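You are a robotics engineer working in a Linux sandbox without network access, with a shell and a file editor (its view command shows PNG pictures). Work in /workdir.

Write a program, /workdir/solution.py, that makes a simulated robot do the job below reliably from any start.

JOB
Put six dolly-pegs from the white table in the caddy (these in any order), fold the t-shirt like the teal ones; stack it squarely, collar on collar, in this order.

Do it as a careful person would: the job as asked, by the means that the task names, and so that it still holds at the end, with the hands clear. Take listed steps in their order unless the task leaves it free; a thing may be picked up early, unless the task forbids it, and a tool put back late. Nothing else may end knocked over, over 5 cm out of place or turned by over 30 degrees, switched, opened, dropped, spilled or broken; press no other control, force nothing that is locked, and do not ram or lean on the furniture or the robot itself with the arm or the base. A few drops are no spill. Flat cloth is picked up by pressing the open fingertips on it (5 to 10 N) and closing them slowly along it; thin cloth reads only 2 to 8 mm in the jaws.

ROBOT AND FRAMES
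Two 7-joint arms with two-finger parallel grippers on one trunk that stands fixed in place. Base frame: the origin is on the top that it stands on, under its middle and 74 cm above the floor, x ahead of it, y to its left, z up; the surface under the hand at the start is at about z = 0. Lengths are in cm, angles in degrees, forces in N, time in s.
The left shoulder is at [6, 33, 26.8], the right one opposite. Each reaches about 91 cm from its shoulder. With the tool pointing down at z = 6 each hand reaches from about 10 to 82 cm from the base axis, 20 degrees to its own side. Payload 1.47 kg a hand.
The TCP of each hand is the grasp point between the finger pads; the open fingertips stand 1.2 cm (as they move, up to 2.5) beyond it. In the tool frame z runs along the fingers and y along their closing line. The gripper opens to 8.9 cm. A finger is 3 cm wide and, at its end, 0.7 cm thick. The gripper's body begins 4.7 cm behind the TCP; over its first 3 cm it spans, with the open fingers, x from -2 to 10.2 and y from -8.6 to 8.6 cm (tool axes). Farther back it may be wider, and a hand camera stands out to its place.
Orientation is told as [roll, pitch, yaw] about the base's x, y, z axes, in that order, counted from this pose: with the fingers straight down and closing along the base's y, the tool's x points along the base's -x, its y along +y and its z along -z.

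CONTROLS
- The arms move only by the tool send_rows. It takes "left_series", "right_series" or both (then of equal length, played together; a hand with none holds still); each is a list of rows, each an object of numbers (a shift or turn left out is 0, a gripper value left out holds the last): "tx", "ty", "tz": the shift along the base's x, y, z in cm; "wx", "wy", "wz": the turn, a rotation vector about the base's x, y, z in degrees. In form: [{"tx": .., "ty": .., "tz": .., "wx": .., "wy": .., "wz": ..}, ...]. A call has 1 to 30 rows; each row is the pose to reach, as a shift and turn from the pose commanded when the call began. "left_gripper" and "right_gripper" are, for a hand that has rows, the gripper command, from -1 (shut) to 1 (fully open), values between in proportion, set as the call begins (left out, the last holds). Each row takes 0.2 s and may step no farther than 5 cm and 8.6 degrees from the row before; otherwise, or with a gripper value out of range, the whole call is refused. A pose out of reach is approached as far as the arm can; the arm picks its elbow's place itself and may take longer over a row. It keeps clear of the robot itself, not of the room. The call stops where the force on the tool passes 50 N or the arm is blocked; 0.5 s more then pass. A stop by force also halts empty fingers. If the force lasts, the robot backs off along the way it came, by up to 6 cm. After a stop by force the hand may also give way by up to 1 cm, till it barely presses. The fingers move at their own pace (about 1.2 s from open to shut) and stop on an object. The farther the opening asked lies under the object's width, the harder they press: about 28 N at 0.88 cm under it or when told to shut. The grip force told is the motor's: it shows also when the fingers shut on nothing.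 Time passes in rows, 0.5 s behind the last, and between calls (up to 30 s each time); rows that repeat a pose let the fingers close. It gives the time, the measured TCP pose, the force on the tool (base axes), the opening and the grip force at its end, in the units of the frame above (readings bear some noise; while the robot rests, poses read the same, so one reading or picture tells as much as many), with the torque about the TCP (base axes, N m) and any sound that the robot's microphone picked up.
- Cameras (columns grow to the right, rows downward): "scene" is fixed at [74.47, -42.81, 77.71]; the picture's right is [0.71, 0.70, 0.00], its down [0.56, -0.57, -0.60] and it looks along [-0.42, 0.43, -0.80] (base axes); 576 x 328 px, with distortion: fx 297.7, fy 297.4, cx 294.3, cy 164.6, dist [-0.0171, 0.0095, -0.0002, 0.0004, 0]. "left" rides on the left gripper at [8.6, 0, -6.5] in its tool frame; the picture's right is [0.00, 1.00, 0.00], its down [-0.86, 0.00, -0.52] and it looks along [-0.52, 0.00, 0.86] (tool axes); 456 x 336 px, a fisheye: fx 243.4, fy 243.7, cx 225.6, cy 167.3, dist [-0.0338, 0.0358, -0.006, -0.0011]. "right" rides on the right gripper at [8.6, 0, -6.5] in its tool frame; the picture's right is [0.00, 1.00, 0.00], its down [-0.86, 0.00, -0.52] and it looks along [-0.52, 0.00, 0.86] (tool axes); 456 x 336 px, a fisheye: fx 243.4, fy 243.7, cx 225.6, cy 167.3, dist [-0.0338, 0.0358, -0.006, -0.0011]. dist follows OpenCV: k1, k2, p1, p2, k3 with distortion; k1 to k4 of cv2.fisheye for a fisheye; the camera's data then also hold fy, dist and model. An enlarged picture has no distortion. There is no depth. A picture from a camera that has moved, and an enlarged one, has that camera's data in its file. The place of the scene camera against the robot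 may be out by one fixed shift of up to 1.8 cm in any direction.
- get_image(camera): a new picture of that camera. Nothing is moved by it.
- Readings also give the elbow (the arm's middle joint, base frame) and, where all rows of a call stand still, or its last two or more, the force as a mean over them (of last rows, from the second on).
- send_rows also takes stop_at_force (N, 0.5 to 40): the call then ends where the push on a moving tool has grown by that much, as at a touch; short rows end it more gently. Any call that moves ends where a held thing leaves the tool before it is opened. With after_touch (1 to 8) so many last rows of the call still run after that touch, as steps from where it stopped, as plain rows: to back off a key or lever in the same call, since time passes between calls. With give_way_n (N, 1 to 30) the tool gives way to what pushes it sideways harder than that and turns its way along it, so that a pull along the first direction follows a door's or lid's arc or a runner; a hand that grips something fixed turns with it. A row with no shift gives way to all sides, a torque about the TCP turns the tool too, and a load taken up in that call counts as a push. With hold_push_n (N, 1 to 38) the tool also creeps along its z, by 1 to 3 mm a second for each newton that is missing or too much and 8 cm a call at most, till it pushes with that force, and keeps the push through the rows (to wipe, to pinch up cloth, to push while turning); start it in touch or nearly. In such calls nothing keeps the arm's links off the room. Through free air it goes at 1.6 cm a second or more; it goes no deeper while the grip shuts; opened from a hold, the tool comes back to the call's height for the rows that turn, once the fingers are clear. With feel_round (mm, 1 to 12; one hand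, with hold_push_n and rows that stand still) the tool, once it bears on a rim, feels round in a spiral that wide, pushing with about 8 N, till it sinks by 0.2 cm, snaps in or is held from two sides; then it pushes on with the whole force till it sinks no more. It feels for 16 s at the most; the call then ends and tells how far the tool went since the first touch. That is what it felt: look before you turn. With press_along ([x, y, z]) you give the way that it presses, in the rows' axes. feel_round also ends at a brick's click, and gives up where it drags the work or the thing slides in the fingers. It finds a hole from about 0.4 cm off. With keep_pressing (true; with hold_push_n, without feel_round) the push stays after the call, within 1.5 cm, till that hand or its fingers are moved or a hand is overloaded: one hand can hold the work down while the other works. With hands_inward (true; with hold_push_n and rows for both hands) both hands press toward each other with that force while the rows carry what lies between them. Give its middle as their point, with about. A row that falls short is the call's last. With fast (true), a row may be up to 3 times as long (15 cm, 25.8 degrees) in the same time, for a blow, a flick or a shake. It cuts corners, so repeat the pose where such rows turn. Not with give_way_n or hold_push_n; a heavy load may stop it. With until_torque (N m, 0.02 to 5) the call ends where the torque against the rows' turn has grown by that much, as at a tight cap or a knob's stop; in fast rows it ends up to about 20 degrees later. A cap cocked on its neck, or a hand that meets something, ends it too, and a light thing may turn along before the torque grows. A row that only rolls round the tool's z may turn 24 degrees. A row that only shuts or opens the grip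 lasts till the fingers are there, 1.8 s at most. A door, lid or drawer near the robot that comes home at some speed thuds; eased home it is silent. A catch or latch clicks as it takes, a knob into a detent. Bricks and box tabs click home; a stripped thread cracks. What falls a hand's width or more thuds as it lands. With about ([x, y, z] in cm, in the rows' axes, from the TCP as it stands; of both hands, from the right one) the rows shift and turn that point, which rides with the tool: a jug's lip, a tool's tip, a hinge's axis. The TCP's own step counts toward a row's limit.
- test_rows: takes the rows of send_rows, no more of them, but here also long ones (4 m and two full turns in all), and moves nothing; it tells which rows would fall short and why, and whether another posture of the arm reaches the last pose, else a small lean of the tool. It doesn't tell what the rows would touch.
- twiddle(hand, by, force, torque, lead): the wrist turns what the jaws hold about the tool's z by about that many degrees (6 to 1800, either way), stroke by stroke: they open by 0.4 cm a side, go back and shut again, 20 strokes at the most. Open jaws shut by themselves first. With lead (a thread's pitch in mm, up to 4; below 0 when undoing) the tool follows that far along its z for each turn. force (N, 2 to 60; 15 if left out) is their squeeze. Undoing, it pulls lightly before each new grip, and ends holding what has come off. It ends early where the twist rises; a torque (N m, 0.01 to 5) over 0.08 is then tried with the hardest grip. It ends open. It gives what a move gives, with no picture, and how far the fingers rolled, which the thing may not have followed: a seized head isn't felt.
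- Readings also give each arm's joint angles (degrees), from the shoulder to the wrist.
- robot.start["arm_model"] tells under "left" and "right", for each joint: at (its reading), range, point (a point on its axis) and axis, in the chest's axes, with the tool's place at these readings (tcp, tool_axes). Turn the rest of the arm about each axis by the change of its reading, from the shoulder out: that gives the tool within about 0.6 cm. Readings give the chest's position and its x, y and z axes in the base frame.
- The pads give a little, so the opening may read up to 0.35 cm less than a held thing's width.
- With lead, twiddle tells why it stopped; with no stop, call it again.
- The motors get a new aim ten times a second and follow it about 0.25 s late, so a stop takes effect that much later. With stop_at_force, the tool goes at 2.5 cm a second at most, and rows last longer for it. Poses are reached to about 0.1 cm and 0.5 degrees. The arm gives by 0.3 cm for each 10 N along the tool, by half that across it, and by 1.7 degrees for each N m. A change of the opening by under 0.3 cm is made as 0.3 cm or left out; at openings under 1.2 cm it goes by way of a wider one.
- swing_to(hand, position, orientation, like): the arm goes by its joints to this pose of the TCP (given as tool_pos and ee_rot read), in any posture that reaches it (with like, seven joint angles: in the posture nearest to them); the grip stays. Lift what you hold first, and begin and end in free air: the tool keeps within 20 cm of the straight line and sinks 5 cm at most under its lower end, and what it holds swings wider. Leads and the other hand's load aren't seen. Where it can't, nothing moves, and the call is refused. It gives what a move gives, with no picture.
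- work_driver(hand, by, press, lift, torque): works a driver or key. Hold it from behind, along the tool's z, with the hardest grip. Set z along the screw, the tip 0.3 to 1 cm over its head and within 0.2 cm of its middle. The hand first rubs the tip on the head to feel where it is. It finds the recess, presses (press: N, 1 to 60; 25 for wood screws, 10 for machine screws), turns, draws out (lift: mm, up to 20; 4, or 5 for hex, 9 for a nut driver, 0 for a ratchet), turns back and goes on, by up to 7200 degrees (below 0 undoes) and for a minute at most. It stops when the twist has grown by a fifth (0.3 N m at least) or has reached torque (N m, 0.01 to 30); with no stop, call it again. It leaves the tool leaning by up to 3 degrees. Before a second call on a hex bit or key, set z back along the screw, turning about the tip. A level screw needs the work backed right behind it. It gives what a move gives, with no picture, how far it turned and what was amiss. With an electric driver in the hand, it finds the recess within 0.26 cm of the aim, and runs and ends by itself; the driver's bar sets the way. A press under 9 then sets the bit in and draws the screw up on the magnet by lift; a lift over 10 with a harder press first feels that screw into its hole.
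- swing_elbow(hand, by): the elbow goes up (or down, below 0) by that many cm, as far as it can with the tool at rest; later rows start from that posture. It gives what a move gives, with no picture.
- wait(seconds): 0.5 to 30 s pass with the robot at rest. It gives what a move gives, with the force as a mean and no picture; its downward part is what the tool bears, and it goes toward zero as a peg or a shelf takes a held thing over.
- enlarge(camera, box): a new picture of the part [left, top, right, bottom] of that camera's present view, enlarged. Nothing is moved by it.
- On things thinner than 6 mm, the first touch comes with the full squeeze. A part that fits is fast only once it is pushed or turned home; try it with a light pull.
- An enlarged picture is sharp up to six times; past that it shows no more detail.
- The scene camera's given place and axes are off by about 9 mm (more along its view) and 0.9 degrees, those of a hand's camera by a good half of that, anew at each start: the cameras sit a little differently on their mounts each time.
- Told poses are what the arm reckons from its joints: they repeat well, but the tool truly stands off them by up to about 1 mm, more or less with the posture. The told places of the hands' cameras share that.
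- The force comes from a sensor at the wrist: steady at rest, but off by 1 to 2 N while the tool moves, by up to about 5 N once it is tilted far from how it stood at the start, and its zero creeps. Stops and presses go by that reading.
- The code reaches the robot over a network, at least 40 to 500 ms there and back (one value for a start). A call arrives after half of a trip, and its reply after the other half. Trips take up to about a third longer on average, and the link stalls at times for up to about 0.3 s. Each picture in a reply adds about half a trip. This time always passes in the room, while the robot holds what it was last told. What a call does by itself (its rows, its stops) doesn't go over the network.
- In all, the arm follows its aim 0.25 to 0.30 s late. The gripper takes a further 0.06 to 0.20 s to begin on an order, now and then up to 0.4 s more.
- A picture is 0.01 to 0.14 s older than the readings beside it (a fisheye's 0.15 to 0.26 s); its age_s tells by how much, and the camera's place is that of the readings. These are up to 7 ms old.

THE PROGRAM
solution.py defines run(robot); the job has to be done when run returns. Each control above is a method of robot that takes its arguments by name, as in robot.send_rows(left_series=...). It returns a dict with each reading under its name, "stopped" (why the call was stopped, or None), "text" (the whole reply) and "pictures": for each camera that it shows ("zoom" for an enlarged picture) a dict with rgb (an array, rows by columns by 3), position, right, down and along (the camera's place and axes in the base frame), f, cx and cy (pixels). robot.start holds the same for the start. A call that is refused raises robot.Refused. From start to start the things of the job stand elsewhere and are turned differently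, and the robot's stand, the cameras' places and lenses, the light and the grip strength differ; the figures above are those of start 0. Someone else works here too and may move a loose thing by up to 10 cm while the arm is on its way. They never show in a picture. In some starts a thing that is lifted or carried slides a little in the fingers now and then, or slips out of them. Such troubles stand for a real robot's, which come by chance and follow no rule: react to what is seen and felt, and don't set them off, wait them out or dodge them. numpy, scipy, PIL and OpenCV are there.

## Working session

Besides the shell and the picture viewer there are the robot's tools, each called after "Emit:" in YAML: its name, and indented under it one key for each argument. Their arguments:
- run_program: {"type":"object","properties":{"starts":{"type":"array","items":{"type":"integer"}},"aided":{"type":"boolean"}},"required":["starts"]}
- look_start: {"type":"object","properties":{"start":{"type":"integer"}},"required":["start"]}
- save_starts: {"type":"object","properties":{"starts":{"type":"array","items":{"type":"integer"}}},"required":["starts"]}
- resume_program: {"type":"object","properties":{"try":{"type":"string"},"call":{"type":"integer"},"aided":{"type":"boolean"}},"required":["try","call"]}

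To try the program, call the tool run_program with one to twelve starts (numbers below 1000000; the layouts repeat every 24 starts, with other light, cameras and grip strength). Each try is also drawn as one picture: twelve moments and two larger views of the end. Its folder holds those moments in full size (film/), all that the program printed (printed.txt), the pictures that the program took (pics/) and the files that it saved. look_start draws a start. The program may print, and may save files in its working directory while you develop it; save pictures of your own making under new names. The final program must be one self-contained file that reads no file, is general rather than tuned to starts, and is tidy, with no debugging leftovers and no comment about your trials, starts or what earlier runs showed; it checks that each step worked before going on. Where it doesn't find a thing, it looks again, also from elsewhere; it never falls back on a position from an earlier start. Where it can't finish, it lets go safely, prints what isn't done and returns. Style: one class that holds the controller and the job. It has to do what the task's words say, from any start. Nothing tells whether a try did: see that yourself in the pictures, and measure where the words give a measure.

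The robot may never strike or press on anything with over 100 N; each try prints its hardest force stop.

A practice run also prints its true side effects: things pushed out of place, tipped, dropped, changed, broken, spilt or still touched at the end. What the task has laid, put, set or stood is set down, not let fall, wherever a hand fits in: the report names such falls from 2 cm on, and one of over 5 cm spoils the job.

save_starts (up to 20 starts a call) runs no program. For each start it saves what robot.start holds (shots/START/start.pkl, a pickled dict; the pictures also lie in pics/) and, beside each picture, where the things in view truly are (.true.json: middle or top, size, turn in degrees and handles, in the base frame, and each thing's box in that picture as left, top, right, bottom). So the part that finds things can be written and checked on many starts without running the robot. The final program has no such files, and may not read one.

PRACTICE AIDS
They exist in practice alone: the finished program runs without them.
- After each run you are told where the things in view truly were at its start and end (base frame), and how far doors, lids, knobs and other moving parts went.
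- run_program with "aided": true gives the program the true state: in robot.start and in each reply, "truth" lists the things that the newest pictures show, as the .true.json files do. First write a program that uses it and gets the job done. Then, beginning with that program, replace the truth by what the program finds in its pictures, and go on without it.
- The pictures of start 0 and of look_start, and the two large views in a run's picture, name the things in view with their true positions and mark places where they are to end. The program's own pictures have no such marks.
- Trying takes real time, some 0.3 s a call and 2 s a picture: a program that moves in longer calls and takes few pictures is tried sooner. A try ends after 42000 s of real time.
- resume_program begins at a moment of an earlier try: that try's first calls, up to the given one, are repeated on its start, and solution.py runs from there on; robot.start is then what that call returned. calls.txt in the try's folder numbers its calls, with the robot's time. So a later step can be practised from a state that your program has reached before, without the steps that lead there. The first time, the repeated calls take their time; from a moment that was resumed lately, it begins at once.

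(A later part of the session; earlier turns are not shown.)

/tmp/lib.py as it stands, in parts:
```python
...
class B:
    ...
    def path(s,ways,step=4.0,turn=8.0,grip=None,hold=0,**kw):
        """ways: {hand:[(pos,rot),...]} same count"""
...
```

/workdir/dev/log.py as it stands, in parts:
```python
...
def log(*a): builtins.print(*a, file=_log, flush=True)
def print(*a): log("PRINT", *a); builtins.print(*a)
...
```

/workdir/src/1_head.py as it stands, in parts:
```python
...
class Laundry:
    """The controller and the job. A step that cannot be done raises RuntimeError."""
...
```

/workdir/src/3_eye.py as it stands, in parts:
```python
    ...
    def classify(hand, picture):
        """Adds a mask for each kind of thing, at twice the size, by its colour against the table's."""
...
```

```bash
cd /workdir && cat dev/pick.py; ls runs/011_start8/pics | tail -24; cut -c1-250 runs/011_start19/log.txt | grep -v '^  send' | tail -48 | head -40
```

```text
import sys,glob,os
from PIL import Image, ImageDraw
# pick.py cols width run:cam:idx[,idx..] ...
if os.path.exists('/tmp/o.png'): os.remove('/tmp/o.png')
cols=int(sys.argv[1]); w=int(sys.argv[2]); ims=[]
for a in sys.argv[3:]:
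    r,c,ii=a.split(':'); d='/workdir/runs/'+r
    if not os.path.isdir(d): d=sorted(glob.glob(d+'*'))[0]
    fs=sorted(glob.glob(f'{d}/pics/*_{c}.png'))
    for i in ii.split(','):
        f=fs[int(i)]; im=Image.open(f).convert('RGB'); k=min(w/im.width,w*.75/im.height); im=im.resize((int(im.width*k),int(im.height*k)),Image.LANCZOS)
        ImageDraw.Draw(im).text((3,3),r+' '+os.path.basename(f),fill=(255,255,0)); ims.append(im)
h=max(i.height for i in ims); W=Image.new('RGB',(w*cols,h*((len(ims)+cols-1)//cols)))
for k,i in enumerate(ims): W.paste(i,(w*(k%cols),h*(k//cols)))
W.save('/tmp/o.png')
070_left.json
070_left.png
073_left.json
073_left.png
077_right.json
077_right.png
080_right.json
080_right.png
088_right.json
088_right.png
091_right.json
091_right.png
093_right.json
093_right.png
096_right.json
096_right.png
098_right.json
098_right.png
101_right.json
101_right.png
103_right.json
103_right.png
106_right.json
106_right.png
  pic right 34
measure ['caddy', [3.0, -14.3], 34, 'right'] -> {'area': 191.75, 'whole': True, 'centre': [2.99, -14.25], 'contents': 29.05, 'place': [2.99, -14.24, -5.52], 'size': [15.08, 13.16]} 
plan_peg  -> ['right', [47.9, -30.8, 0.5, -63.9, 10.0, 0.0], [6.0, -14.5, 1.3, 84.5, 10.0, -10.0], True] 
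  swing right [ 48.4 -31.7  11.9 -63.9  10.    0. ] ok [   2.    2.   -5.  129.   11.   55. -126.] 
  pic right 35
take_peg  -> ['right', [6.0, -14.5, 1.3, 84.5, 10.0, -10.0], True] 
  swing right [  5.1 -13.4  12.6  84.5  10.  -10. ] ok [ 101.  -41.    0.  163.   -7.   70. -160.] 
  pic right 36
caddy_in_place ['right'] -> False 
  swing right [  3.4 -17.1  23.6 279.1  10.3   0. ] ok [ 97. -84.   1. 163.   2.  90.  -2.] 
  pic right 37
measure ['caddy', [3.0, -14.3], 34, 'right'] -> {'area': 181.89, 'whole': True, 'centre': [2.96, -14.0], 'contents': 29.54, 'place': [3.02, -14.26, -5.41], 'size': [15.06, 13.13]} 
  swing right [  5.1 -13.4  12.6  84.6  10.  -10. ] ok [ 101.  -41.    0.  163.   -7.   70. -160.] 
  pic right 38
caddy_in_place ['right'] -> False 
  swing right [  3.4 -16.8  23.6 279.1  10.3   0. ] ok [ 97. -83.   1. 163.   2.  89.  -2.] 
  pic right 39
measure ['caddy', [3.0, -14.0], 34, 'right'] -> {'area': 177.01, 'whole': True, 'centre': [2.9, -13.84], 'contents': 29.38, 'place': [3.02, -14.2, -4.89], 'size': [15.06, 13.19]} 
  swing right [  5.1 -13.3  12.6  85.1  10.  -10. ] ok [ 101.  -41.   -0.  163.   -7.   70. -160.] 
  pic right 40
caddy_in_place ['right'] -> False 
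  swing right [  3.4 -16.7  23.6 279.2  10.3   0. ] ok [ 97. -82.   1. 163.   2.  89.  -2.] 
  pic right 41
measure ['caddy', [2.9, -13.8], 34, 'right'] -> {'area': 175.85, 'whole': True, 'centre': [2.92, -13.81], 'contents': 29.08, 'place': [3.03, -14.23, -5.35], 'size': [15.07, 13.12]} 
  swing right [  5.1 -13.4  12.6  84.6  10.  -10. ] ok [ 101.  -41.    0.  163.   -7.   70. -160.] 
  pic right 42
caddy_in_place ['right'] -> False 
  swing right [  3.4 -16.6  23.6 279.1  10.3   0. ] ok [ 97. -82.   1. 163.   1.  89.  -2.] 
  pic right 43
measure ['caddy', [2.9, -13.8], 34, 'right'] -> {'area': 175.96, 'whole': True, 'centre': [2.93, -13.81], 'contents': 28.97, 'place': [3.04, -14.19, -5.09], 'size': [15.04, 13.21]} 
Traceback (most recent call last):
  File "solution.py", line 702, in run
    try: _run(robot)
         ~~~~^^^^^^^
  File "solution.py", line 656, in run
    Laundry(robot).work()
    ~~~~~~~~~~~~~~~~~~~^^
  File "solution.py", line 652, in work
    self.put_pegs_away()
    ~~~~~~~~~~~~~~~~~~^^
```

```bash
cd /workdir && cut -c1-250 runs/011_start21/log.txt | grep -v '^  pic' | sed -n '/^search ..caddy/,$p' | sed 's/l \[.*| r/ r/' | head -90
```

```text
search ['caddy', 'right'] -> {'area': 195.87, 'whole': True, 'centre': [33.61, -38.51], 'contents': 0.0, 'place': [33.1, -38.61, -78.33], 'size': [14.89, 12.56]} 
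  swing right [ 35.5 -38.9  26.7 168.7 -10.4   0. ] ok [-11. -25.  -0. 129.   0.  86.   0.] 
measure ['caddy', [33.6, -38.5], 34, 'right'] -> {'area': 192.6, 'whole': True, 'centre': [33.48, -38.54], 'contents': 0.14, 'place': [33.13, -38.6, -78.39], 'size': [14.91, 12.55]} 
plan_peg  -> ['right', [50.3, -55.3, 0.5, 2.7, -8.0, 0.0], [33.1, -38.6, 0.9, 191.6, -8.0, 0.0], True] 
  send 1 8.9 {} [  90 t=79]  r [ 35.5 -38.9  26.8 168.7 -10.3  -0.1] F[0.0, 0.2, -0.1] w8.87 g0.2
  swing right [ 49.5 -55.3  11.9   2.7  -8.    0. ] ok [-27.   5.  -2. 128.   7.  41. 144.] 
  send 6 3.4 {} [  98 t=86]  r [ 50.3 -55.1   2.9   1.6  -8.1   0.2] F[0.2, 0.4, 0.0] w3.4 g0.1
  send 7 None {'stop_at_force': 5} [ 101 t=88]  r [ 50.3 -55.2   0.5   2.2  -8.1  -0.3] F[0.2, 0.3, -0.1] w3.4 g0.0
  send 1 0 {} [ 103 t=90]  r [ 50.3 -55.2   0.5   2.2  -8.1  -0.3] F[0.1, 0.5, 0.0] w1.6 g27.7
  send 6 None {} [ 106 t=92]  r [ 49.5 -55.2  11.9   1.6  -7.6   0.1] F[0.1, 0.0, -0.3] w1.6 g28.2
take_peg  -> ['right', [33.1, -38.6, 0.9, 191.6, -8.0, 0.0], True] 
  swing right [ 33.9 -38.4  12.3 191.6  -8.    0. ] ok [ -9. -24.  -0. 153.  -3.  59. -18.] 
caddy_in_place ['right'] -> True 
  send 11 None {'stop_at_force': 6} [ 122 t=102]  r [  33.   -38.6    3.1 -168.5   -8.     0.1] F[0.2, 0.4, 0.1] w1.6 g28.2
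  send 10 None {'stop_at_force': 3.5} [ 127 t=106]  r [  33.2  -38.6    0.9 -168.5   -8.     0.1] F[0.0, 0.1, 0.5] w1.6 g28.2 STOP stopped in row 10 (right hand): the force on
  send 1 2.3 {} [ 129 t=107]  r [  33.2  -38.6    0.9 -168.    -8.     0.1] F[0.0, 0.2, 0.0] w2.31 g0.0
  send 6 None {} [ 131 t=109]  r [  33.9  -38.3   12.3 -168.6   -7.9   -0.4] F[0.1, 0.2, -0.3] w2.31 g0.1
set_peg_down ['right', [33.1, -38.6, 0.9, 191.6, -8.0, 0.0], True] -> True 
  send 1 8.9 {} [ 133 t=112]  r [  33.9  -38.3   12.3 -168.6   -8.    -0.5] F[0.2, 0.2, -0.2] w8.87 g0.0
  swing right [ 35.4 -38.9  26.7 168.6 -10.4   0. ] ok [-12. -25.   1. 129.   0.  86.  -0.] 
measure ['caddy', [33.5, -38.5], 34, 'right'] -> {'area': 192.75, 'whole': True, 'centre': [33.46, -38.5], 'contents': 13.99, 'place': [33.13, -38.56, -78.52], 'size': [14.92, 12.55]} 
plan_peg  -> ['right', [5.3, -64.2, 0.5, 86.9, -8.0, 0.0], [32.5, -35.6, 1.2, 191.5, -8.0, -10.0], True] 
  send 1 8.9 {} [ 137 t=115]  r [ 35.4 -38.9  26.7 168.4 -10.5   0. ] F[0.1, 0.3, -0.3] w8.87 g0.0
  swing right [  5.2 -65.   11.9  86.9  -8.    0. ] ok [-92. -15.   1. 146.   0.  57.   1.] 
  send 6 3.4 {} [ 144 t=121]  r [  5.5 -64.1   3.   86.1  -7.9   0. ] F[0.2, 0.3, -0.1] w3.37 g0.1
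  send 7 None {'stop_at_force': 5} [ 147 t=124]  r [  5.4 -64.1   0.4  86.7  -8.    0. ] F[0.1, 0.1, 0.0] w3.37 g0.2
  send 1 0 {} [ 149 t=126]  r [  5.4 -64.1   0.4  86.7  -7.9   0. ] F[0.1, 0.1, 0.2] w1.6 g27.1
  send 6 None {} [ 153 t=129]  r [  5.2 -65.   11.8  86.2  -8.2   0.1] F[0.3, 0.3, -0.2] w1.6 g28.1
take_peg  -> ['right', [32.5, -35.6, 1.2, 191.5, -8.0, -10.0], True] 
  swing right [ 33.6 -36.5  12.6 191.5  -8.  -10. ] ok [-12. -22.  -0. 151.   7.  63. -28.] 
caddy_in_place ['right'] -> True 
  send 10 None {'stop_at_force': 6} [ 167 t=137]  r [  32.5  -35.7    3.4 -168.7   -7.8  -10. ] F[-0.3, 0.1, -0.2] w1.6 g28.0
  send 10 None {'stop_at_force': 3.5} [ 172 t=140]  r [  32.5  -35.6    1.1 -168.2   -8.3  -10.1] F[0.1, 0.3, 0.0] w1.6 g27.6
  send 1 2.3 {} [ 174 t=142]  r [  32.5  -35.6    1.1 -168.3   -8.3  -10.1] F[0.1, 0.2, 0.0] w2.31 g0.0
  send 6 None {} [ 176 t=144]  r [  33.6  -36.5   12.5 -168.7   -8.    -9.9] F[0.0, 0.2, -0.2] w2.31 g0.0
set_peg_down ['right', [32.5, -35.6, 1.2, 191.5, -8.0, -10.0], True] -> True 
  send 1 8.9 {} [ 178 t=147]  r [  33.6  -36.5   12.6 -168.7   -8.1   -9.9] F[0.0, 0.2, -0.3] w8.87 g0.0
  swing right [ 35.3 -38.9  26.7 168.7 -10.4   0. ] ok [-12. -25.   0. 129.   0.  86.  -0.] 
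measure ['caddy', [33.5, -38.5], 34, 'right'] -> {'area': 192.93, 'whole': True, 'centre': [33.48, -38.51], 'contents': 29.17, 'place': [33.14, -38.57, -78.6], 'size': [14.92, 12.57]} 
plan_peg  -> ['right', [19.8, -61.6, 0.2, 130.7, 0.0, 0.0], [33.7, -41.5, 1.0, 11.4, 0.0, 10.0], True] 
  send 1 8.9 {} [ 183 t=150]  r [ 35.4 -38.9  26.7 168.9 -10.5  -0.2] F[0.0, 0.2, -0.3] w8.87 g0.2
  swing right [ 19.8 -61.6  11.8 130.7   0.    0. ] ok [-62. -23.  -2. 155.  -1.  48. -14.] 
  send 5 3.4 {} [ 189 t=156]  r [ 19.7 -61.6   2.8 130.8  -0.2   0. ] F[0.3, 0.0, 0.1] w3.4 g0.1
  send 7 None {'stop_at_force': 5} [ 192 t=158]  r [ 19.8 -61.6   0.3 130.8   0.1   0.2] F[0.0, 0.5, 0.3] w3.4 g0.0
  send 1 0 {} [ 194 t=160]  r [ 19.8 -61.5   0.3 130.9   0.1   0.2] F[0.2, 0.1, 0.0] w1.6 g27.9
  send 6 None {} [ 198 t=162]  r [ 19.8 -61.5  11.8 130.8  -0.1   0. ] F[0.0, 0.1, -0.2] w1.6 g27.9
take_peg  -> ['right', [33.7, -41.5, 1.0, 11.4, 0.0, 10.0], True] 
  swing right [ 33.9 -42.5  12.4  11.4   0.   10. ] ok [-25. -23.  -0. 153.  10.  57. 138.] 
caddy_in_place ['right'] -> True 
  send 10 None {'stop_at_force': 6} [ 215 t=172]  r [ 33.7 -41.5   3.2  11.2   0.1   9.8] F[0.2, 0.3, -0.1] w1.6 g28.1
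  send 10 None {'stop_at_force': 3.5} [ 221 t=175]  r [ 33.8 -41.6   0.9  11.2   0.1   9.8] F[0.1, 0.2, 0.3] w1.6 g27.9 STOP stopped in row 10 (right hand): the force on the 
  send 1 2.3 {} [ 223 t=177]  r [ 33.8 -41.6   0.9  11.2   0.1   9.8] F[-0.1, 0.4, 0.1] w2.31 g0.0
  send 7 None {} [ 226 t=179]  r [ 33.9 -42.5  12.4  11.6   0.   10.2] F[0.0, 0.1, -0.2] w2.31 g0.1
set_peg_down ['right', [33.7, -41.5, 1.0, 11.4, 0.0, 10.0], True] -> True 
  send 1 8.9 {} [ 228 t=181]  r [ 33.9 -42.4  12.4  11.7  -0.   10.3] F[-0.1, 0.3, -0.3] w8.87 g0.0
  swing right [ 35.4 -38.9  26.7 168.7 -10.4   0. ] ok [-10. -25.  -1. 129.  -0.  86.   0.] 
measure ['caddy', [33.5, -38.5], 34, 'right'] -> {'area': 192.37, 'whole': True, 'centre': [33.47, -38.56], 'contents': 45.53, 'place': [33.14, -38.61, -78.57], 'size': [14.9, 12.55]} 
plan_peg  -> ['right', [22.8, -54.0, 0.2, 17.5, 0.0, 0.0], [33.1, -38.6, 2.6, 101.4, 0.0, 10.0], True] 
  send 1 8.9 {} [ 236 t=188]  r [ 35.3 -38.9  26.7 168.6 -10.3   0.1] F[0.1, 0.2, 0.1] w8.87 g0.1
  swing right [ 22.8 -54.   11.8  17.5   0.    0. ] ok [-52. -35.   1. 163.   0.  52. 111.] 
  send 5 3.4 {} [ 243 t=194]  r [ 22.7 -54.    2.8  18.1  -0.   -0.1] F[0.0, 0.3, 0.2] w3.4 g0.0
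  send 7 None {'stop_at_force': 5} [ 246 t=197]  r [ 22.7 -54.1   0.3  18.1   0.    0. ] F[0.1, 0.6, 0.2] w3.4 g0.0
  send 1 0 {} [ 248 t=199]  r [ 22.7 -54.1   0.3  18.1  -0.   -0.1] F[0.0, 0.7, 0.1] w1.6 g28.7
  send 6 None {} [ 252 t=201]  r [ 22.7 -54.   11.8  17.6  -0.2   0.1] F[0.3, 0.2, 0.0] w1.6 g27.8
take_peg  -> ['right', [33.1, -38.6, 2.6, 101.4, 0.0, 10.0], True] 
  swing right [ 34.2 -38.4  14.  101.4   0.   10. ] ok [ -9. -23.   1. 149.  -3.  64.  72.] 
caddy_in_place ['right'] -> True 
  send 10 None {'stop_at_force': 6} [ 267 t=209]  r [ 33.1 -38.6   4.8 101.3  -0.1  10. ] F[0.0, 0.2, 0.4] w1.6 g27.9
  send 16 None {'stop_at_force': 3.5} [ 273 t=212]  r [ 33.2 -38.6   2.4 101.3  -0.1   9.9] F[-0.1, 0.3, 0.8] w1.6 g27.3 STOP stopped in row 12 (right hand): the force on th
  send 1 2.3 {} [ 276 t=214]  r [ 33.2 -38.6   2.4 101.5   0.2  10. ] F[-0.1, 0.5, 0.2] w2.31 g0.1
  send 6 None {} [ 278 t=216]  r [ 34.1 -38.4  14.  101.5   0.2  10. ] F[-0.1, 0.4, -0.2] w2.31 g0.0
set_peg_down ['right', [33.1, -38.6, 2.6, 101.4, 0.0, 10.0], True] -> True 
  send 1 8.9 {} [ 280 t=218]  r [ 34.1 -38.4  14.  101.5   0.2  10. ] F[0.0, 0.4, 0.0] w8.87 g0.1
  swing right [ 35.3 -38.9  26.7 168.6 -10.4   0. ] ok [-10. -25.  -1. 129.  -0.  86.   0.] 
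measure ['caddy', [33.5, -38.6], 34, 'right'] -> {'area': 192.08, 'whole': True, 'centre': [33.5, -38.56], 'contents': 49.87, 'place': [33.16, -38.61, -78.48], 'size': [14.89, 12.53]} 
plan_peg  -> ['right', [41.2, -52.0, 0.5, 129.2, -8.0, 0.0], [30.5, -39.1, 2.8, 101.5, -8.0, 10.0], True] 
  send 1 8.9 {} [ 285 t=223]  r [ 35.4 -39.   26.7 168.5 -10.4   0.1] F[0.0, 0.3, -0.1] w8.87 g0.1
  swing right [ 41.7 -52.6  11.9 129.2  -8.    0. ] ok [-27.   1.  -4. 129.   4.  58.  18.] 
  send 5 3.4 {} [ 290 t=228]  r [ 41.2 -51.9   3.  129.3  -7.9   0. ] F[-0.1, 0.3, 0.1] w3.37 g0.0
  send 7 None {'stop_at_force': 5} [ 292 t=230]  r [ 41.2 -51.9   0.4 128.7  -7.8   0. ] F[-0.1, 0.3, -0.3] w3.37 g0.0
  send 1 0 {} [ 294 t=232]  r [ 41.2 -52.    0.4 128.7  -7.8   0. ] F[0.1, 0.4, 0.0] w1.6 g27.9
  send 6 None {} [ 298 t=235]  r [ 41.7 -52.6  11.9 129.3  -7.7   0. ] F[-0.1, 0.7, -0.1] w1.6 g28.1
take_peg  -> ['right', [30.5, -39.1, 2.8, 101.5, -8.0, 10.0], True] 
  swing right [ 31.7 -39.8  14.2 101.5  -8.   10. ] ok [-17. -25.   0. 150.   3.  67.  61.] 
caddy_in_place ['right'] -> True 
  send 10 None {'stop_at_force': 6} [ 310 t=242]  r [ 30.5 -39.1   5.  101.6  -8.    9.9] F[-0.3, 0.6, 0.1] w1.6 g28.4
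  send 16 None {'stop_at_force': 3.5} [ 315 t=245]  r [ 30.4 -39.1   3.1 101.5  -8.1  10.1] F[-0.9, 0.6, -1.1] w1.6 g28.1 STOP stopped in row 9 (right hand): the force on th
  send 1 2.3 {} [ 317 t=246]  r [ 30.5 -39.2   3.2 101.6  -8.   10. ] F[-0.1, 0.5, 0.2] w2.31 g0.0
  send 6 None {} [ 319 t=249]  r [ 31.6 -39.7  14.2 101.6  -7.9   9.9] F[0.1, 0.5, -0.3] w2.31 g0.1
set_peg_down ['right', [30.5, -39.1, 2.8, 101.5, -8.0, 10.0], True] -> True 
```

```bash
cd /workdir && python3 dev/pick.py 2 600 011_start8:right:-2,-1 011_start19:right:-2,-1
```

```text
(no output)
```

View /tmp/o.png

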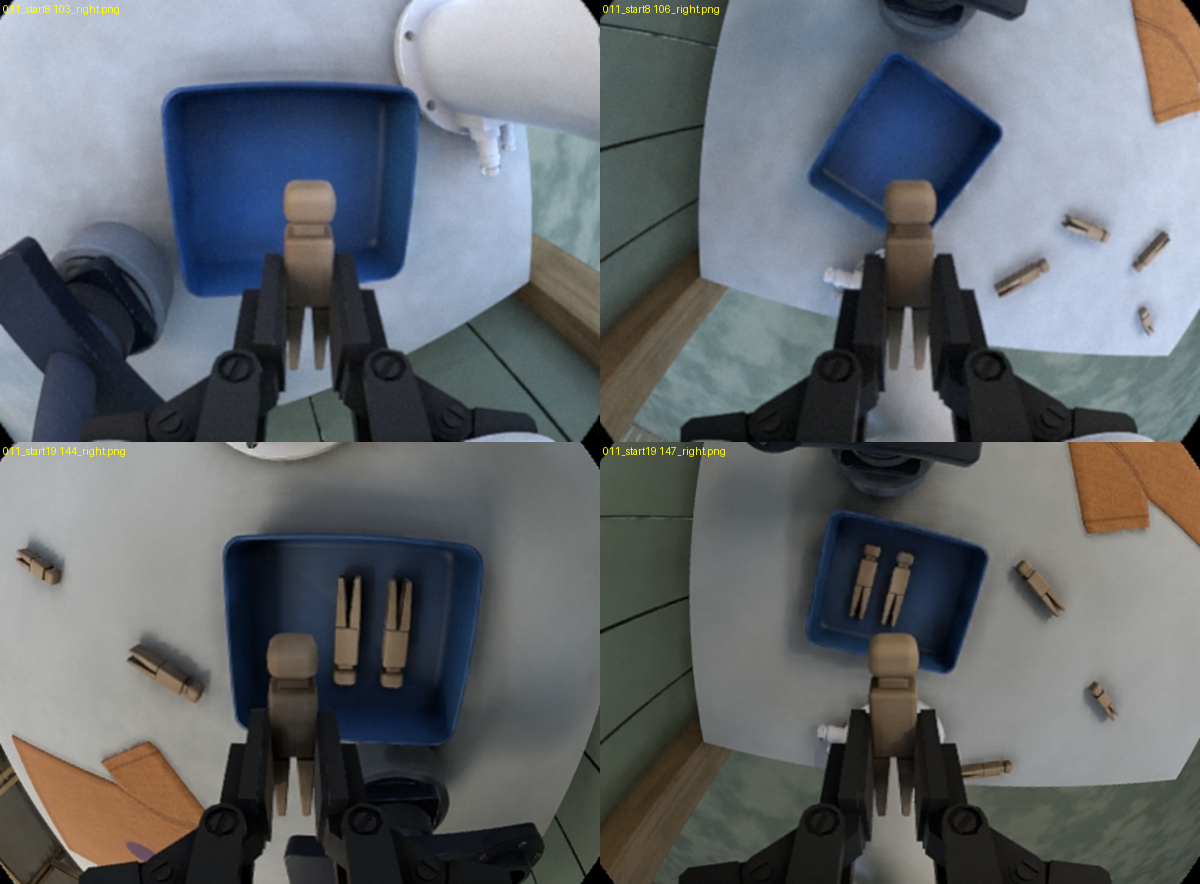

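```bash
cd /workdir && grep -n 'pic right\|measure\|set_peg\|take_peg' runs/011_start21/log.txt | cut -c1-60 | sed -n '20,60p' | tr '\n' ';'; ls runs/011_start21/pics/*right.png | wc -l; python3 dev/pick.py 4 400 011_start21:right:10,11,12,13,14,16,17,19,20,21,22,23,24,25,26,27
```

```text
75:  pic right 25;80:take_peg  -> ['right', [32.5, -35.6, 1.2, 191.5, -8.0, -1;82:  pic right 26;88:set_peg_down ['right', [32.5, -35.6, 1.2, 191.5, -8.0, -1;91:  pic right 27;92:measure ['caddy', [33.5, -38.5], 34, 'right'] -> {'area':;96:  pic right 28;101:take_peg  -> ['right', [33.7, -41.5, 1.0, 11.4, 0.0, 10.;103:  pic right 29;109:set_peg_down ['right', [33.7, -41.5, 1.0, 11.4, 0.0, 10.;112:  pic right 30;113:measure ['caddy', [33.5, -38.5], 34, 'right'] -> {'area';117:  pic right 31;122:take_peg  -> ['right', [33.1, -38.6, 2.6, 101.4, 0.0, 10;124:  pic right 32;130:set_peg_down ['right', [33.1, -38.6, 2.6, 101.4, 0.0, 10;133:  pic right 33;134:measure ['caddy', [33.5, -38.6], 34, 'right'] -> {'area';138:  pic right 34;143:take_peg  -> ['right', [30.5, -39.1, 2.8, 101.5, -8.0, 1;145:  pic right 35;151:set_peg_down ['right', [30.5, -39.1, 2.8, 101.5, -8.0, 1;154:  pic right 36;155:measure ['caddy', [33.5, -38.6], 34, 'right'] -> {'area';157:  pic right 37;159:  pic right 38;161:  pic right 39;163:  pic right 40;165:  pic right 41;167:  pic right 42;171:  pic right 43;176:take_peg  -> ['right', [35.7, -38.0, 2.8, 281.5, 20.0, 0;178:  pic right 44;184:set_peg_down ['right', [35.7, -38.0, 2.8, 281.5, 20.0, 0;187:  pic right 45;188:measure ['caddy', [33.4, -38.5], 34, 'right'] -> {'area';190:  pic right 46;192:  pic right 47;194:  pic right 48;196:  pic right 49;198:  pic right 50;43
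```

View /tmp/o.png

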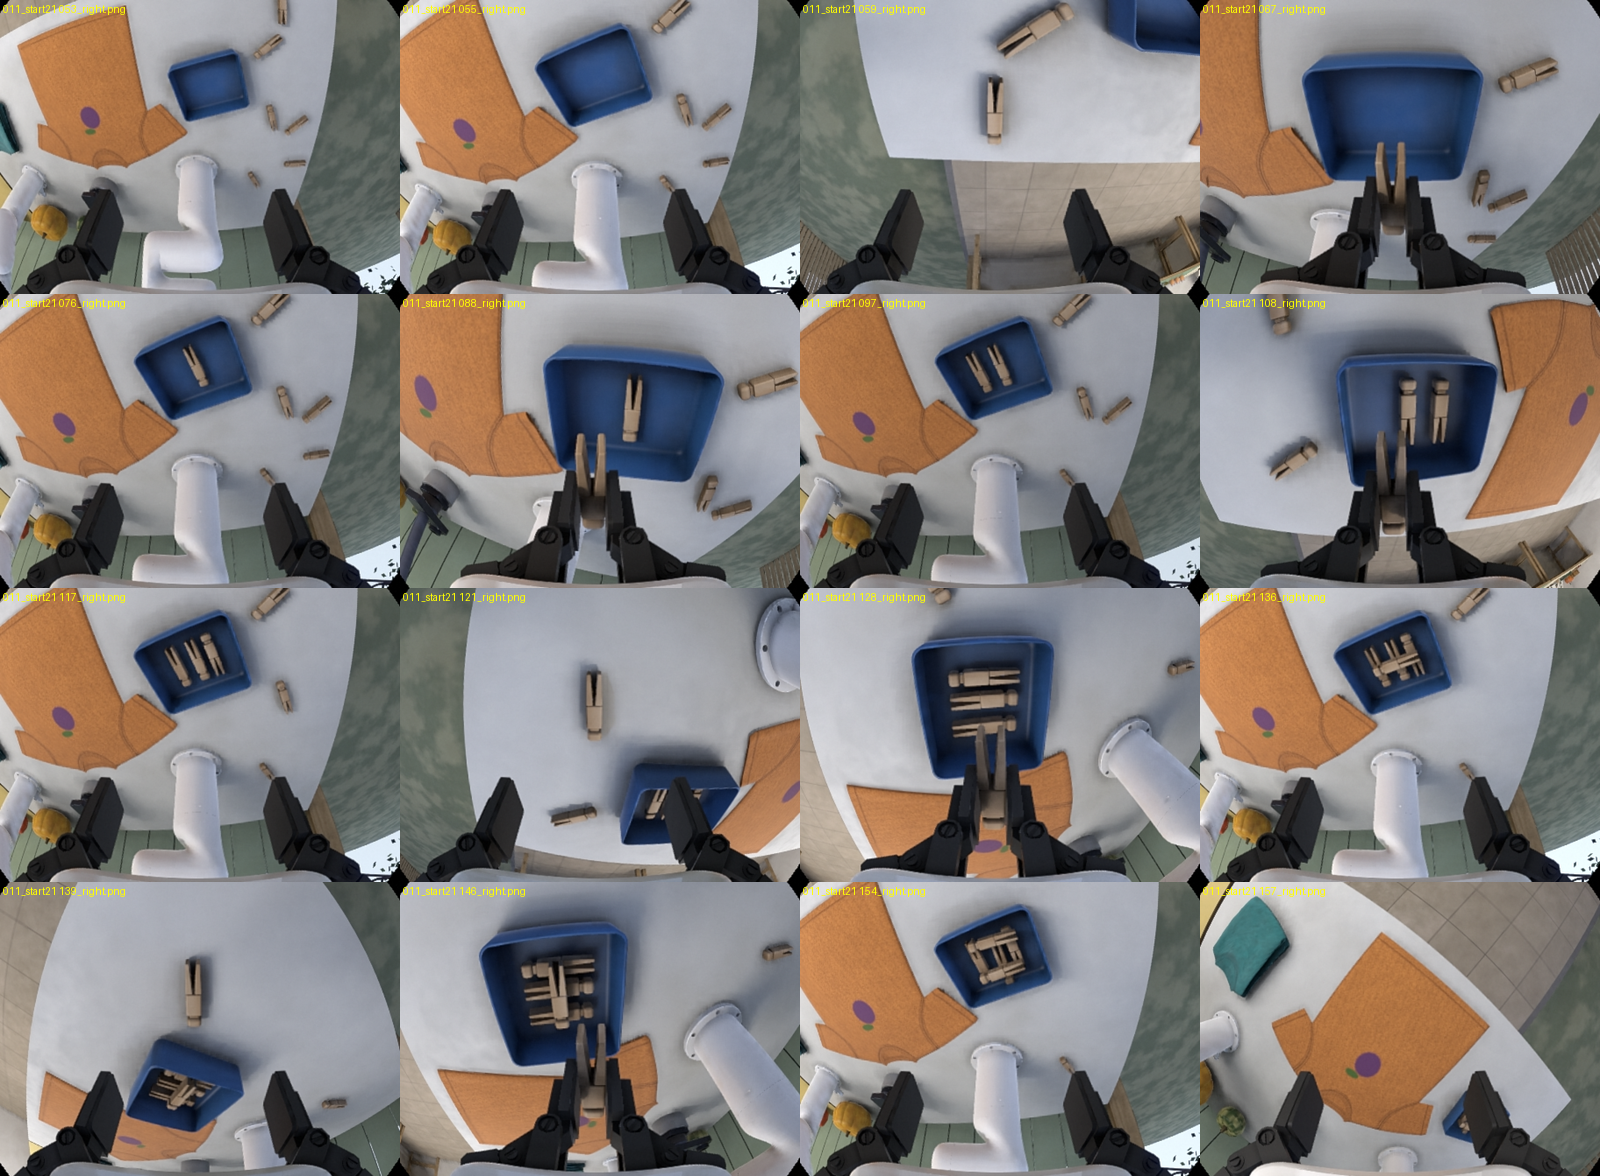

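```bash
cd /workdir && cat > /tmp/m.py <<'EOF'
import sys,json,glob,numpy as np,cv2
sys.path.insert(0,'/workdir')
src=''.join(open(f).read() for f in sorted(glob.glob('/workdir/src/[1-6]_*.py')))
exec(src)
from PIL import Image
def load(f):
    p=json.load(open(f.replace('.png','.json'))); p['rgb']=np.array(Image.open(f).convert('RGB')); return p
if __name__=='__main__':
    out=[]
    for f in ['011_start8/pics/103_right.png','011_start19/pics/144_right.png','011_start19/pics/147_right.png','011_start8/pics/106_right.png']:
        p=Laundry.classify('right',load('/workdir/runs/'+f))
        rgb = cv2.GaussianBlur(cv2.resize(p["rgb"].astype(np.float32), None, fx=2, fy=2), (0, 0), 1.4)
        sample = rgb[::6, ::6].reshape(-1, 3)
        grey = sample[sample.min(1) > 0.72 * sample.max(1)]
        white = np.median(grey[grey.sum(1) >= 0.8 * np.percentile(grey.sum(1), 95)], 0)
        tone = np.log((rgb + 4) / (white + 4))
        red, blue, light = tone[..., 0] - tone[..., 1], tone[..., 2] - tone[..., 1], tone.mean(2)
        n,lab,st,_=cv2.connectedComponentsWithStats(p['caddy'])
        for i in np.argsort(-st[:,4])[1:5]:
            m=lab==i; print(f,st[i],'red',np.percentile(red[m],[1,50,99]).round(2),'blue',np.percentile(blue[m],[1,50,99]).round(2),'b-r',np.percentile((blue-red)[m],[1,5,50,99]).round(2),'light',np.percentile(light[m],[1,50,99]).round(2))
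        o=rgb.copy(); o[p['caddy']>0]=o[p['caddy']>0]*.5+[128,0,0]; out.append(o.astype(np.uint8))
    Image.fromarray(np.vstack([np.hstack(out[:2]),np.hstack(out[2:])])).resize((1200,884)).save('/tmp/o.png')
EOF
python3 /tmp/m.py; for r in runs/011_*; do echo $r $(sed -n '/^fit_mount/,/^measure ..shirt/p' $r/log.txt | sed '/^measure/q' | grep -c ' pic ') $(grep "^measure ..shirt" $r/log.txt | cut -c1-200); done
```

```text
011_start8/pics/103_right.png [  247   125   391   328 97510] red [-0.85 -0.49 -0.21] blue [0.27 0.47 0.64] b-r [0.48 0.64 0.95 1.48] light [-2.1  -1.18 -0.68]
011_start8/pics/103_right.png [  55  407  101  131 3750] red [-0.3  -0.22 -0.17] blue [0.26 0.36 0.44] b-r [0.45 0.48 0.58 0.72] light [-2.09 -1.96 -1.5 ]
011_start8/pics/103_right.png [ 117  398  115  135 3609] red [-0.33 -0.22 -0.17] blue [0.23 0.32 0.4 ] b-r [0.43 0.44 0.54 0.69] light [-2.61 -2.16 -1.74]
011_start8/pics/103_right.png [127 557  22  27 248] red [-0.21 -0.18 -0.17] blue [0.23 0.26 0.3 ] b-r [0.42 0.43 0.45 0.49] light [-2.01 -1.48 -1.36]
011_start19/pics/144_right.png [  340   138   395   326 80325] red [-0.73 -0.37 -0.18] blue [0.25 0.41 0.63] b-r [0.43 0.45 0.78 1.33] light [-2.57 -1.49 -0.88]
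011_start19/pics/144_right.png [ 559  511  100   37 1661] red [-0.26 -0.2  -0.17] blue [0.26 0.4  0.48] b-r [0.44 0.48 0.61 0.69] light [-2.94 -2.55 -2.05]
011_start19/pics/144_right.png [620 595  36  15 275] red [-0.25 -0.19 -0.17] blue [0.27 0.35 0.41] b-r [0.44 0.47 0.54 0.63] light [-2.19 -2.08 -1.85]
011_start19/pics/144_right.png [734 603   9   9  48] red [-0.2  -0.18 -0.17] blue [0.29 0.34 0.36] b-r [0.46 0.47 0.52 0.55] light [-2.15 -2.1  -2.05]
011_start19/pics/147_right.png [  312   103   276   249 38737] red [-0.71 -0.36 -0.19] blue [0.25 0.41 0.63] b-r [0.46 0.54 0.77 1.3 ] light [-2.44 -1.42 -0.83]
011_start19/pics/147_right.png [395  30  26  11 111] red [-0.21 -0.18 -0.17] blue [0.25 0.3  0.37] b-r [0.42 0.43 0.48 0.55] light [-2.59 -2.33 -2.01]
011_start19/pics/147_right.png [369  25  22  14  82] red [-0.22 -0.18 -0.17] blue [0.24 0.31 0.35] b-r [0.43 0.44 0.5  0.56] light [-2.68 -2.43 -1.82]
011_start19/pics/147_right.png [426  39   6   4  18] red [-0.2  -0.18 -0.17] blue [0.27 0.28 0.34] b-r [0.44 0.45 0.48 0.52] light [-2.29 -2.11 -1.97]
011_start8/pics/106_right.png [  317    77   293   275 42596] red [-0.88 -0.42 -0.2 ] blue [0.26 0.45 0.65] b-r [0.46 0.6  0.87 1.52] light [-2.2  -1.2  -0.87]
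011_start8/pics/106_right.png [468   8  81  23 701] red [-0.3  -0.2  -0.17] blue [0.23 0.32 0.44] b-r [0.42 0.44 0.52 0.65] light [-2.62 -2.21 -1.75]
011_start8/pics/106_right.png [435   0  47  17 412] red [-0.3  -0.22 -0.17] blue [0.24 0.3  0.4 ] b-r [0.43 0.44 0.53 0.63] light [-2.43 -2.07 -1.75]
runs/011_start0 3 measure ['shirt', [40.2, 23.5], 56] -> {'area': 1540.95, 'whole': True, 'centre': [40.97, 24.14], 'place': [41.17, 24.14, 0.0], 'size': [44.24, 51.02], 'skew': 0.07}
runs/011_start12 2 measure ['shirt', [44.9, 18.6], 56] -> {'area': 1563.56, 'whole': True, 'centre': [46.0, 18.97], 'place': [46.19, 18.97, 0.0], 'size': [44.61, 51.3], 'skew': 0.07}
runs/011_start14 3 measure ['shirt', [35.3, 15.4], 56] -> {'area': 1550.81, 'whole': True, 'centre': [35.17, 15.81], 'place': [35.37, 15.82, 3.0], 'size': [44.38, 51.1], 'skew': 0.07}
runs/011_start17 3 measure ['shirt', [29.1, -6.7], 56] -> {'area': 1558.55, 'whole': True, 'centre': [29.61, -6.3], 'place': [29.78, -6.3, -0.6], 'size': [44.59, 51.25], 'skew': 0.07}
runs/011_start19 3 measure ['shirt', [39.0, 21.0], 56] -> {'area': 1565.36, 'whole': True, 'centre': [39.31, 20.55], 'place': [39.46, 20.53, -9.6], 'size': [44.65, 51.3], 'skew': 0.08}
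runs/011_start21 3 measure ['shirt', [30.9, -6.4], 56] -> {'area': 1548.78, 'whole': True, 'centre': [30.95, -6.07], 'place': [31.17, -6.07, 0.0], 'size': [44.39, 51.0], 'skew': 0.07}
runs/011_start3 2 measure ['shirt', [45.0, 23.0], 56] -> {'area': 1545.85, 'whole': True, 'centre': [46.05, 23.86], 'place': [46.24, 23.86, 0.0], 'size': [44.3, 51.14], 'skew': 0.06}
runs/011_start4 2 measure ['shirt', [46.9, 19.5], 56] -> {'area': 1539.21, 'whole': True, 'centre': [47.78, 19.47], 'place': [47.98, 19.47, 1.0], 'size': [44.25, 50.87], 'skew': 0.07}
runs/011_start5 5 measure ['shirt', [41.2, 24.3], 56] -> {'area': 1565.39, 'whole': True, 'centre': [40.92, 24.06], 'place': [41.12, 24.06, 0.0], 'size': [44.62, 51.33], 'skew': 0.08}
runs/011_start7 2 measure ['shirt', [46.1, 23.8], 56] -> {'area': 1562.29, 'whole': True, 'centre': [45.98, 22.97], 'place': [46.13, 22.96, -1.4], 'size': [44.63, 51.32], 'skew': 0.06}
runs/011_start8 2 measure ['shirt', [43.0, 23.6], 56] -> {'area': 1553.57, 'whole': True, 'centre': [42.57, 24.06], 'place': [42.77, 24.06, 2.4], 'size': [44.49, 51.22], 'skew': 0.08}
runs/011_start9 5 measure ['shirt', [40.1, 19.2], 56] -> {'area': 1565.42, 'whole': True, 'centre': [39.59, 19.54], 'place': [39.78, 19.53, -2.8], 'size': [44.61, 51.29], 'skew': 0.08}
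```

View /tmp/o.png

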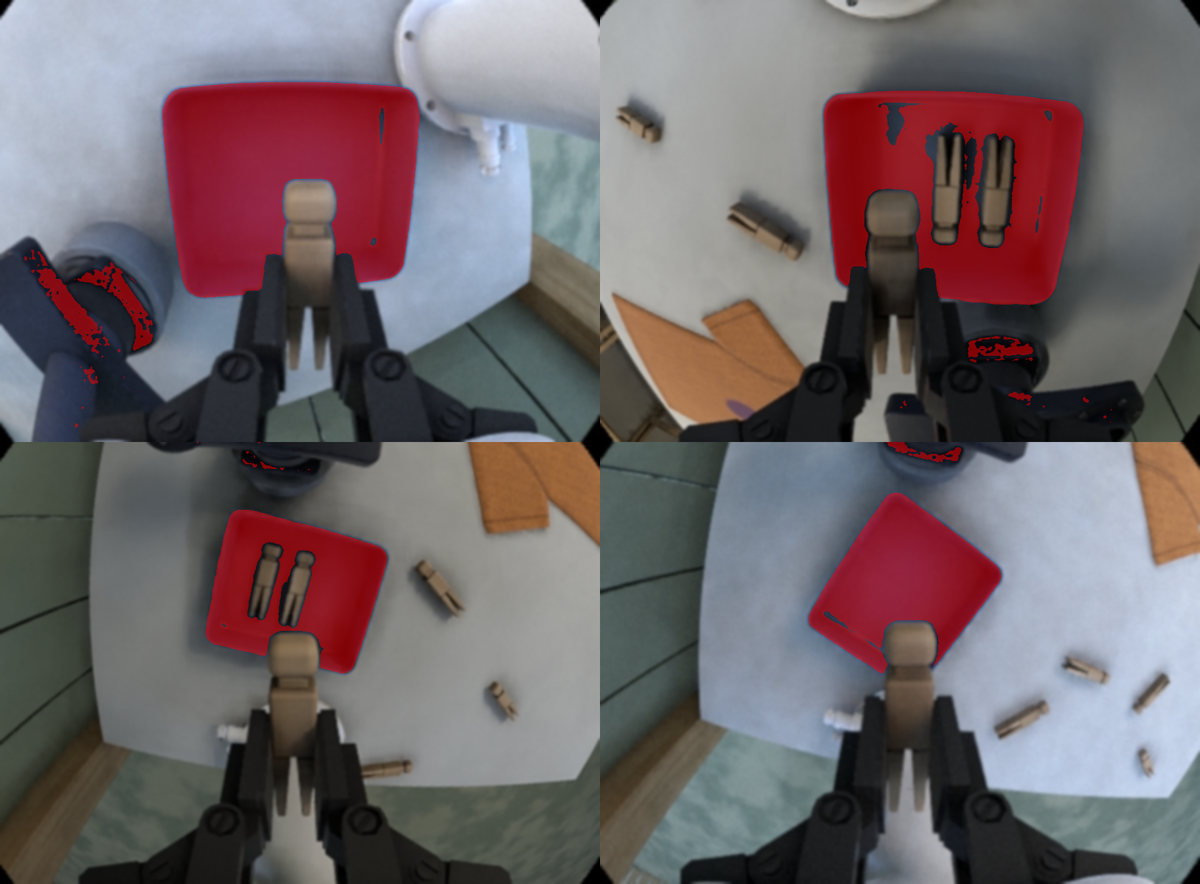

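```bash
cd /workdir && cut -c1-420 runs/009_start10/log.txt | grep -v '^swing' | tail -22; grep -c 'set_peg_down.*False' runs/011_*/log.txt; grep -h 'STOP' runs/011_*/log.txt | sed 's/.*STOP//' | cut -c1-70 | sed 's/row [0-9]*//' | sort | uniq -c; python3 - <<'EOF'
import pickle
s=pickle.load(open('/workdir/shots/0/start.pkl','rb'))
print(s['arm_model']['left']['range'], s['arm_model']['left']['point'])
EOF
```

```text
{'name': 'folded teal t-shirt', 'centre': [35.4, 64.8, 3.1], 'size': [18.9, 22.9, 2.1], 'yaw': 100.0, 'tilt': 0, 'foot_top_z': [2.1, 4.2]}
[  29] press t=14.3 None | l [61.8, 15.11, 2.74] [-0.2, 0.2, -179.3] F[-2.4, 0.9, 8.1] w2.99 g0.9 | r [23.44, 14.87, 2.68] [0.0, 0.0, -179.2] F[-1.0, -1.3, 7.6] w3.04 g0.3
[ 167] shut t=20.2 None | l [61.83, 15.15, 2.81] [-0.1, 0.1, -179.3] F[-0.7, 1.0, 7.3] w0.65 g3.5 | r [23.52, 14.95, 2.67] [-0.1, 0.2, -179.4] F[0.3, -0.6, 8.1] w0.36 g28.0
[ 245] hang t=23.4 None | l [59.93, 32.35, 38.54] [0.0, -0.2, -139.9] F[-0.9, -0.5, -0.1] w0.32 g28.4 | r [30.47, 7.1, 38.59] [0.3, -0.2, -139.9] F[0.7, 1.0, -0.1] w0.36 g28.1
[ 458] lay t=28.0 None | l [62.44, 29.36, 3.48] [0.1, 0.2, -139.9] F[-0.5, -0.3, 0.9] w0.32 g27.8 | r [32.76, 4.64, 3.51] [-0.2, 0.1, -140.0] F[0.4, 0.7, 0.3] w0.36 g27.6
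[ 515] up t=34.1 None | l [44.97, 20.09, 29.94] [-0.2, -0.4, 130.1] F[0.4, 0.0, -0.1] w3.04 g0.2 | r [39.91, -25.01, 29.97] [0.0, 0.1, 130.0] F[-0.1, 0.3, 0.0] w2.96 g0.1
{'name': 'small orange t-shirt', 'centre': [40.6, 22.2, 0.7], 'corners': [[64.2, 29.7, 1.0], [52.5, 44.1, 0.2], [19.8, 17.0, 1.1], [32.2, 2.9, 1.2]], 'top_z': 2.1, 'own_corners': [[60.7, 33.7, 0.2], [56.1, 39.4, 0.1], [34.7, 14.1, 0.1], [29.7, 17.6, 0.8]], 'lies_open': 0.57, 'neck': [25.0, 9.7, 0.2]}
[ 551] above t=44.3 None | l [37.03, 29.99, 3.49] [0.1, 0.1, -49.9] F[0.0, -0.5, -0.3] w4.05 g0.1 | r [46.95, 18.11, 3.4] [0.0, 0.0, 130.0] F[-0.4, 0.1, 0.2] w3.96 g0.0
[ 599] press t=46.0 None | l [37.27, 29.97, 2.76] [0.1, -0.4, -49.9] F[-2.7, 0.6, 14.6] w4.0 g1.7 | r [47.1, 18.3, 2.79] [-0.3, 0.0, 130.0] F[-1.5, -1.1, 9.1] w4.0 g0.8
[ 674] shut t=48.3 None | l [37.44, 29.96, 2.87] [0.4, -0.7, -50.1] F[0.1, 0.1, 12.5] w0.71 g18.7 | r [47.24, 18.47, 2.87] [-0.8, -0.3, 130.0] F[0.3, 1.1, 10.9] w0.68 g24.1
[ 810] hang t=52.4 None | l [29.89, 29.85, 25.21] [-0.7, 0.7, -89.8] F[0.8, -0.4, -0.3] w0.68 g17.6 | r [29.98, 13.72, 24.79] [0.8, 0.3, 90.1] F[-0.1, 0.8, -0.3] w0.65 g22.6
   T {'centre': [30.4, 21.5, 13.2], 'top_z': 24.1, 'own_corners': [[33.0, 15.3, 3.0], [32.8, 26.3, 3.3], [32.0, 24.2, 7.5], [32.5, 21.2, 6.8]], 'lies_open': 0.12, 'neck': [28.2, 22.7, 1.9]}
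[ 907] lay t=56.8 None | l [52.34, 29.89, 4.31] [0.1, 0.0, -90.1] F[-0.4, -0.5, 0.5] w0.68 g18.4 | r [52.34, 14.14, 4.23] [0.0, -0.2, 90.0] F[0.0, 0.3, 1.3] w0.65 g22.3
[ 952] up t=62.6 None | l [41.8, 27.03, 29.97] [0.1, 0.0, -90.1] F[-0.3, 0.3, 0.1] w2.96 g0.1 | r [40.07, -24.98, 30.1] [0.0, -0.2, 90.0] F[-0.2, 0.3, 0.1] w3.04 g0.0
   T {'centre': [44.0, 21.5, 1.2], 'top_z': 3.6, 'own_corners': [[36.2, 14.5, 0.5], [36.4, 27.3, 0.9], [40.5, 24.0, 0.5], [39.2, 20.7, 0.5]], 'lies_open': 0.33, 'neck': [32.1, 22.0, 0.2]}
runs/011_start0/log.txt:0
runs/011_start12/log.txt:0
runs/011_start14/log.txt:0
runs/011_start17/log.txt:0
runs/011_start19/log.txt:0
runs/011_start21/log.txt:0
runs/011_start3/log.txt:0
runs/011_start4/log.txt:0
runs/011_start5/log.txt:0
runs/011_start7/log.txt:0
runs/011_start8/log.txt:0
runs/011_start9/log.txt:0
     27  stopped (right hand): the arm was blocked (forearm on something outsi
     25  stopped (right hand): the arm was blocked (upper arm on something out
      4  stopped (right hand): the arm was blocked; the commanded pose is now 
      9  stopped in  (left hand): the force on the tool changed by as mu
      1  stopped in  (left hand): the force on the tool changed by as muc
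     22  stopped in  (right hand): the force on the tool changed by as m
     16  stopped in  (right hand): the force on the tool changed by as mu
[[-175.0, 175.0], [-116.0, 118.0], [-175.0, 175.0], [-3.0, 181.0], [-175.0, 175.0], [-95.0, 178.0], [-175.0, 175.0]] [[6.0, 33.0, 0.0], [6.0, 33.0, 0.0], [7.2, 32.42, 29.27], [11.51, 29.43, 29.04], [39.74, 9.76, 22.03], [39.74, 9.76, 22.03], [45.97, 5.4, 12.34]]
```

```bash
cd /workdir && cat /tmp/lay.py; cat /tmp/t2.py; ls shots | tr '\n' ' '; ls runs/009_start10 runs/009_start10/pics; cat dev/ov.py
```

```text
import json,glob,pickle,numpy as np,re,ast
def layouts():
    out={}
    for s in range(24):
        th={}
        for f in glob.glob(f'/workdir/shots/{s}/pics/*.true.json'):
            for t in json.load(open(f))['things']:
                if 'centre' in t: th[(t['name'],tuple(t['centre']))]=t
        for d in glob.glob(f'/workdir/runs/*_start{s}/data.pkl'):
            for t in pickle.load(open(d,'rb'))[0]:
                if 'centre' in t: th[(t['name'],tuple(t['centre']))]=t
        for d in glob.glob(f'/workdir/runs/009_start{s}/log.txt'):
            t=ast.literal_eval(open(d).read().split('\n')[1]); th[(t['name'],tuple(t['centre']))]=t
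        T=list(th.values()); g=lambda n:[t for t in T if n in t['name']]
        sh=g('orange')[0]; oc=np.array(sh['own_corners'])[:,:2]; neck=np.array(sh['neck'][:2]); hem=(oc[0]+oc[1])/2; a=(hem-neck)/np.linalg.norm(hem-neck)
        teal=sorted(g('teal'),key=lambda t:-t['centre'][2]); c=g('caddy')
        out[s]=dict(shirt=np.r_[neck+21*a,np.degrees(np.arctan2(a[1],a[0]))],pile=np.r_[teal[0]['centre'][:2],teal[0]['yaw']-90] if teal else None,
            caddy=np.r_[c[0]['centre'][:2],c[0]['yaw']] if c else None,pegs=np.array([[*t['centre'][:2],t['yaw']+90] for t in g('peg')]),
            st=pickle.load(open(f'/workdir/shots/{s}/start.pkl','rb')))
    return out
import sys,time; sys.path.insert(0,'/tmp'); from lay import layouts
exec(''.join(open(f'/workdir/src/{f}.py').read() for f in('1_head','2_arm','3_eye','4_pegs')))
np.set_printoptions(precision=0,suppress=True,linewidth=200)
for s,Lo in layouts().items():
    if Lo['caddy'] is None: print(s,'no caddy'); continue
    J=Laundry(SimpleNamespace(start=Lo['st'])); mk=lambda p,sz:SimpleNamespace(place=p,centre=p[:2],size=np.array(sz),on_cloth=False)
    J.seen=dict(caddy=mk(Lo['caddy'],[15,13]),shirt=mk(Lo['shirt'],[44.6,51.3])); J.pegs=[mk(p,[7.6,1.6]) for p in Lo['pegs']]; out=[]
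    for p in list(J.pegs):
        try:
            h,pick,put,inc=J.plan_peg(p); out.append(f"{h[0]}{'' if inc else 'RELAY'}({pick[4]:.0f},{pick[5]:.0f},{put[5]:.0f})")
        except RuntimeError as e: out.append(f'FAIL{p.place}')
        J.pegs_in+=1
    print(s,'caddy',Lo['caddy'],'pile',Lo['pile'],J.layers,*out,'views',[len(J.viewpoints(h,Lo['caddy'][:2],34)) for h in HANDS])
print([[len(J.viewpoints(h,J.base[h]+r*unit(-SIDE[h]*i),46)) for i,r in((40, 54), (0, 54), (55, 24), (-5, 24), (-40, 48), (-65, 26), (105, 26))] for h in HANDS])
0 1 10 11 12 13 14 15 16 17 18 19 2 20 21 22 23 3 4 5 6 7 8 9 runs/009_start10:
calls.txt
film
film.png
log.txt
pics
printed.txt
solution.py

runs/009_start10/pics:
000_left.json
000_left.png
000_right.json
000_right.png
000_scene.json
000_scene.png
002_left.json
002_left.png
017_left.json
017_left.png
025_left.json
025_left.png
026_right.json
026_right.png
028_zoom.json
028_zoom.png
029_left.json
029_left.png
030_right.json
030_right.png
037_zoom.json
037_zoom.png
038_zoom.json
038_zoom.png
040_zoom.json
040_zoom.png
import sys,glob,os; sys.path.insert(0,'/workdir/dev')
from cam import *
# ov.py x0,x1,y0,y1,scale,z cols  run:cam:idx ...
v=list(map(float,sys.argv[1].split(','))); b=v[:4]; s=v[4]; z=v[5]; cols=int(sys.argv[2]); ims=[]
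if os.path.exists('/tmp/o.png'): os.remove('/tmp/o.png')
for a in sys.argv[3:]:
    r,c,i=a.split(':'); d=sorted(glob.glob(f'/workdir/runs/{r}*'))[0]
    f=sorted(glob.glob(f'{d}/pics/*_{c}.png'))[int(i)]
    im=grid(ortho(load(f),*b,s=s,z=z),*b,s,5); cv2.putText(im,r+' '+os.path.basename(f),(20,im.shape[0]-8),0,.45,(255,255,255)); ims.append(im)
while len(ims)%cols: ims.append(ims[0]*0)
Image.fromarray(np.vstack([np.hstack(ims[i:i+cols]) for i in range(0,len(ims),cols)])).save('/tmp/o.png')
```

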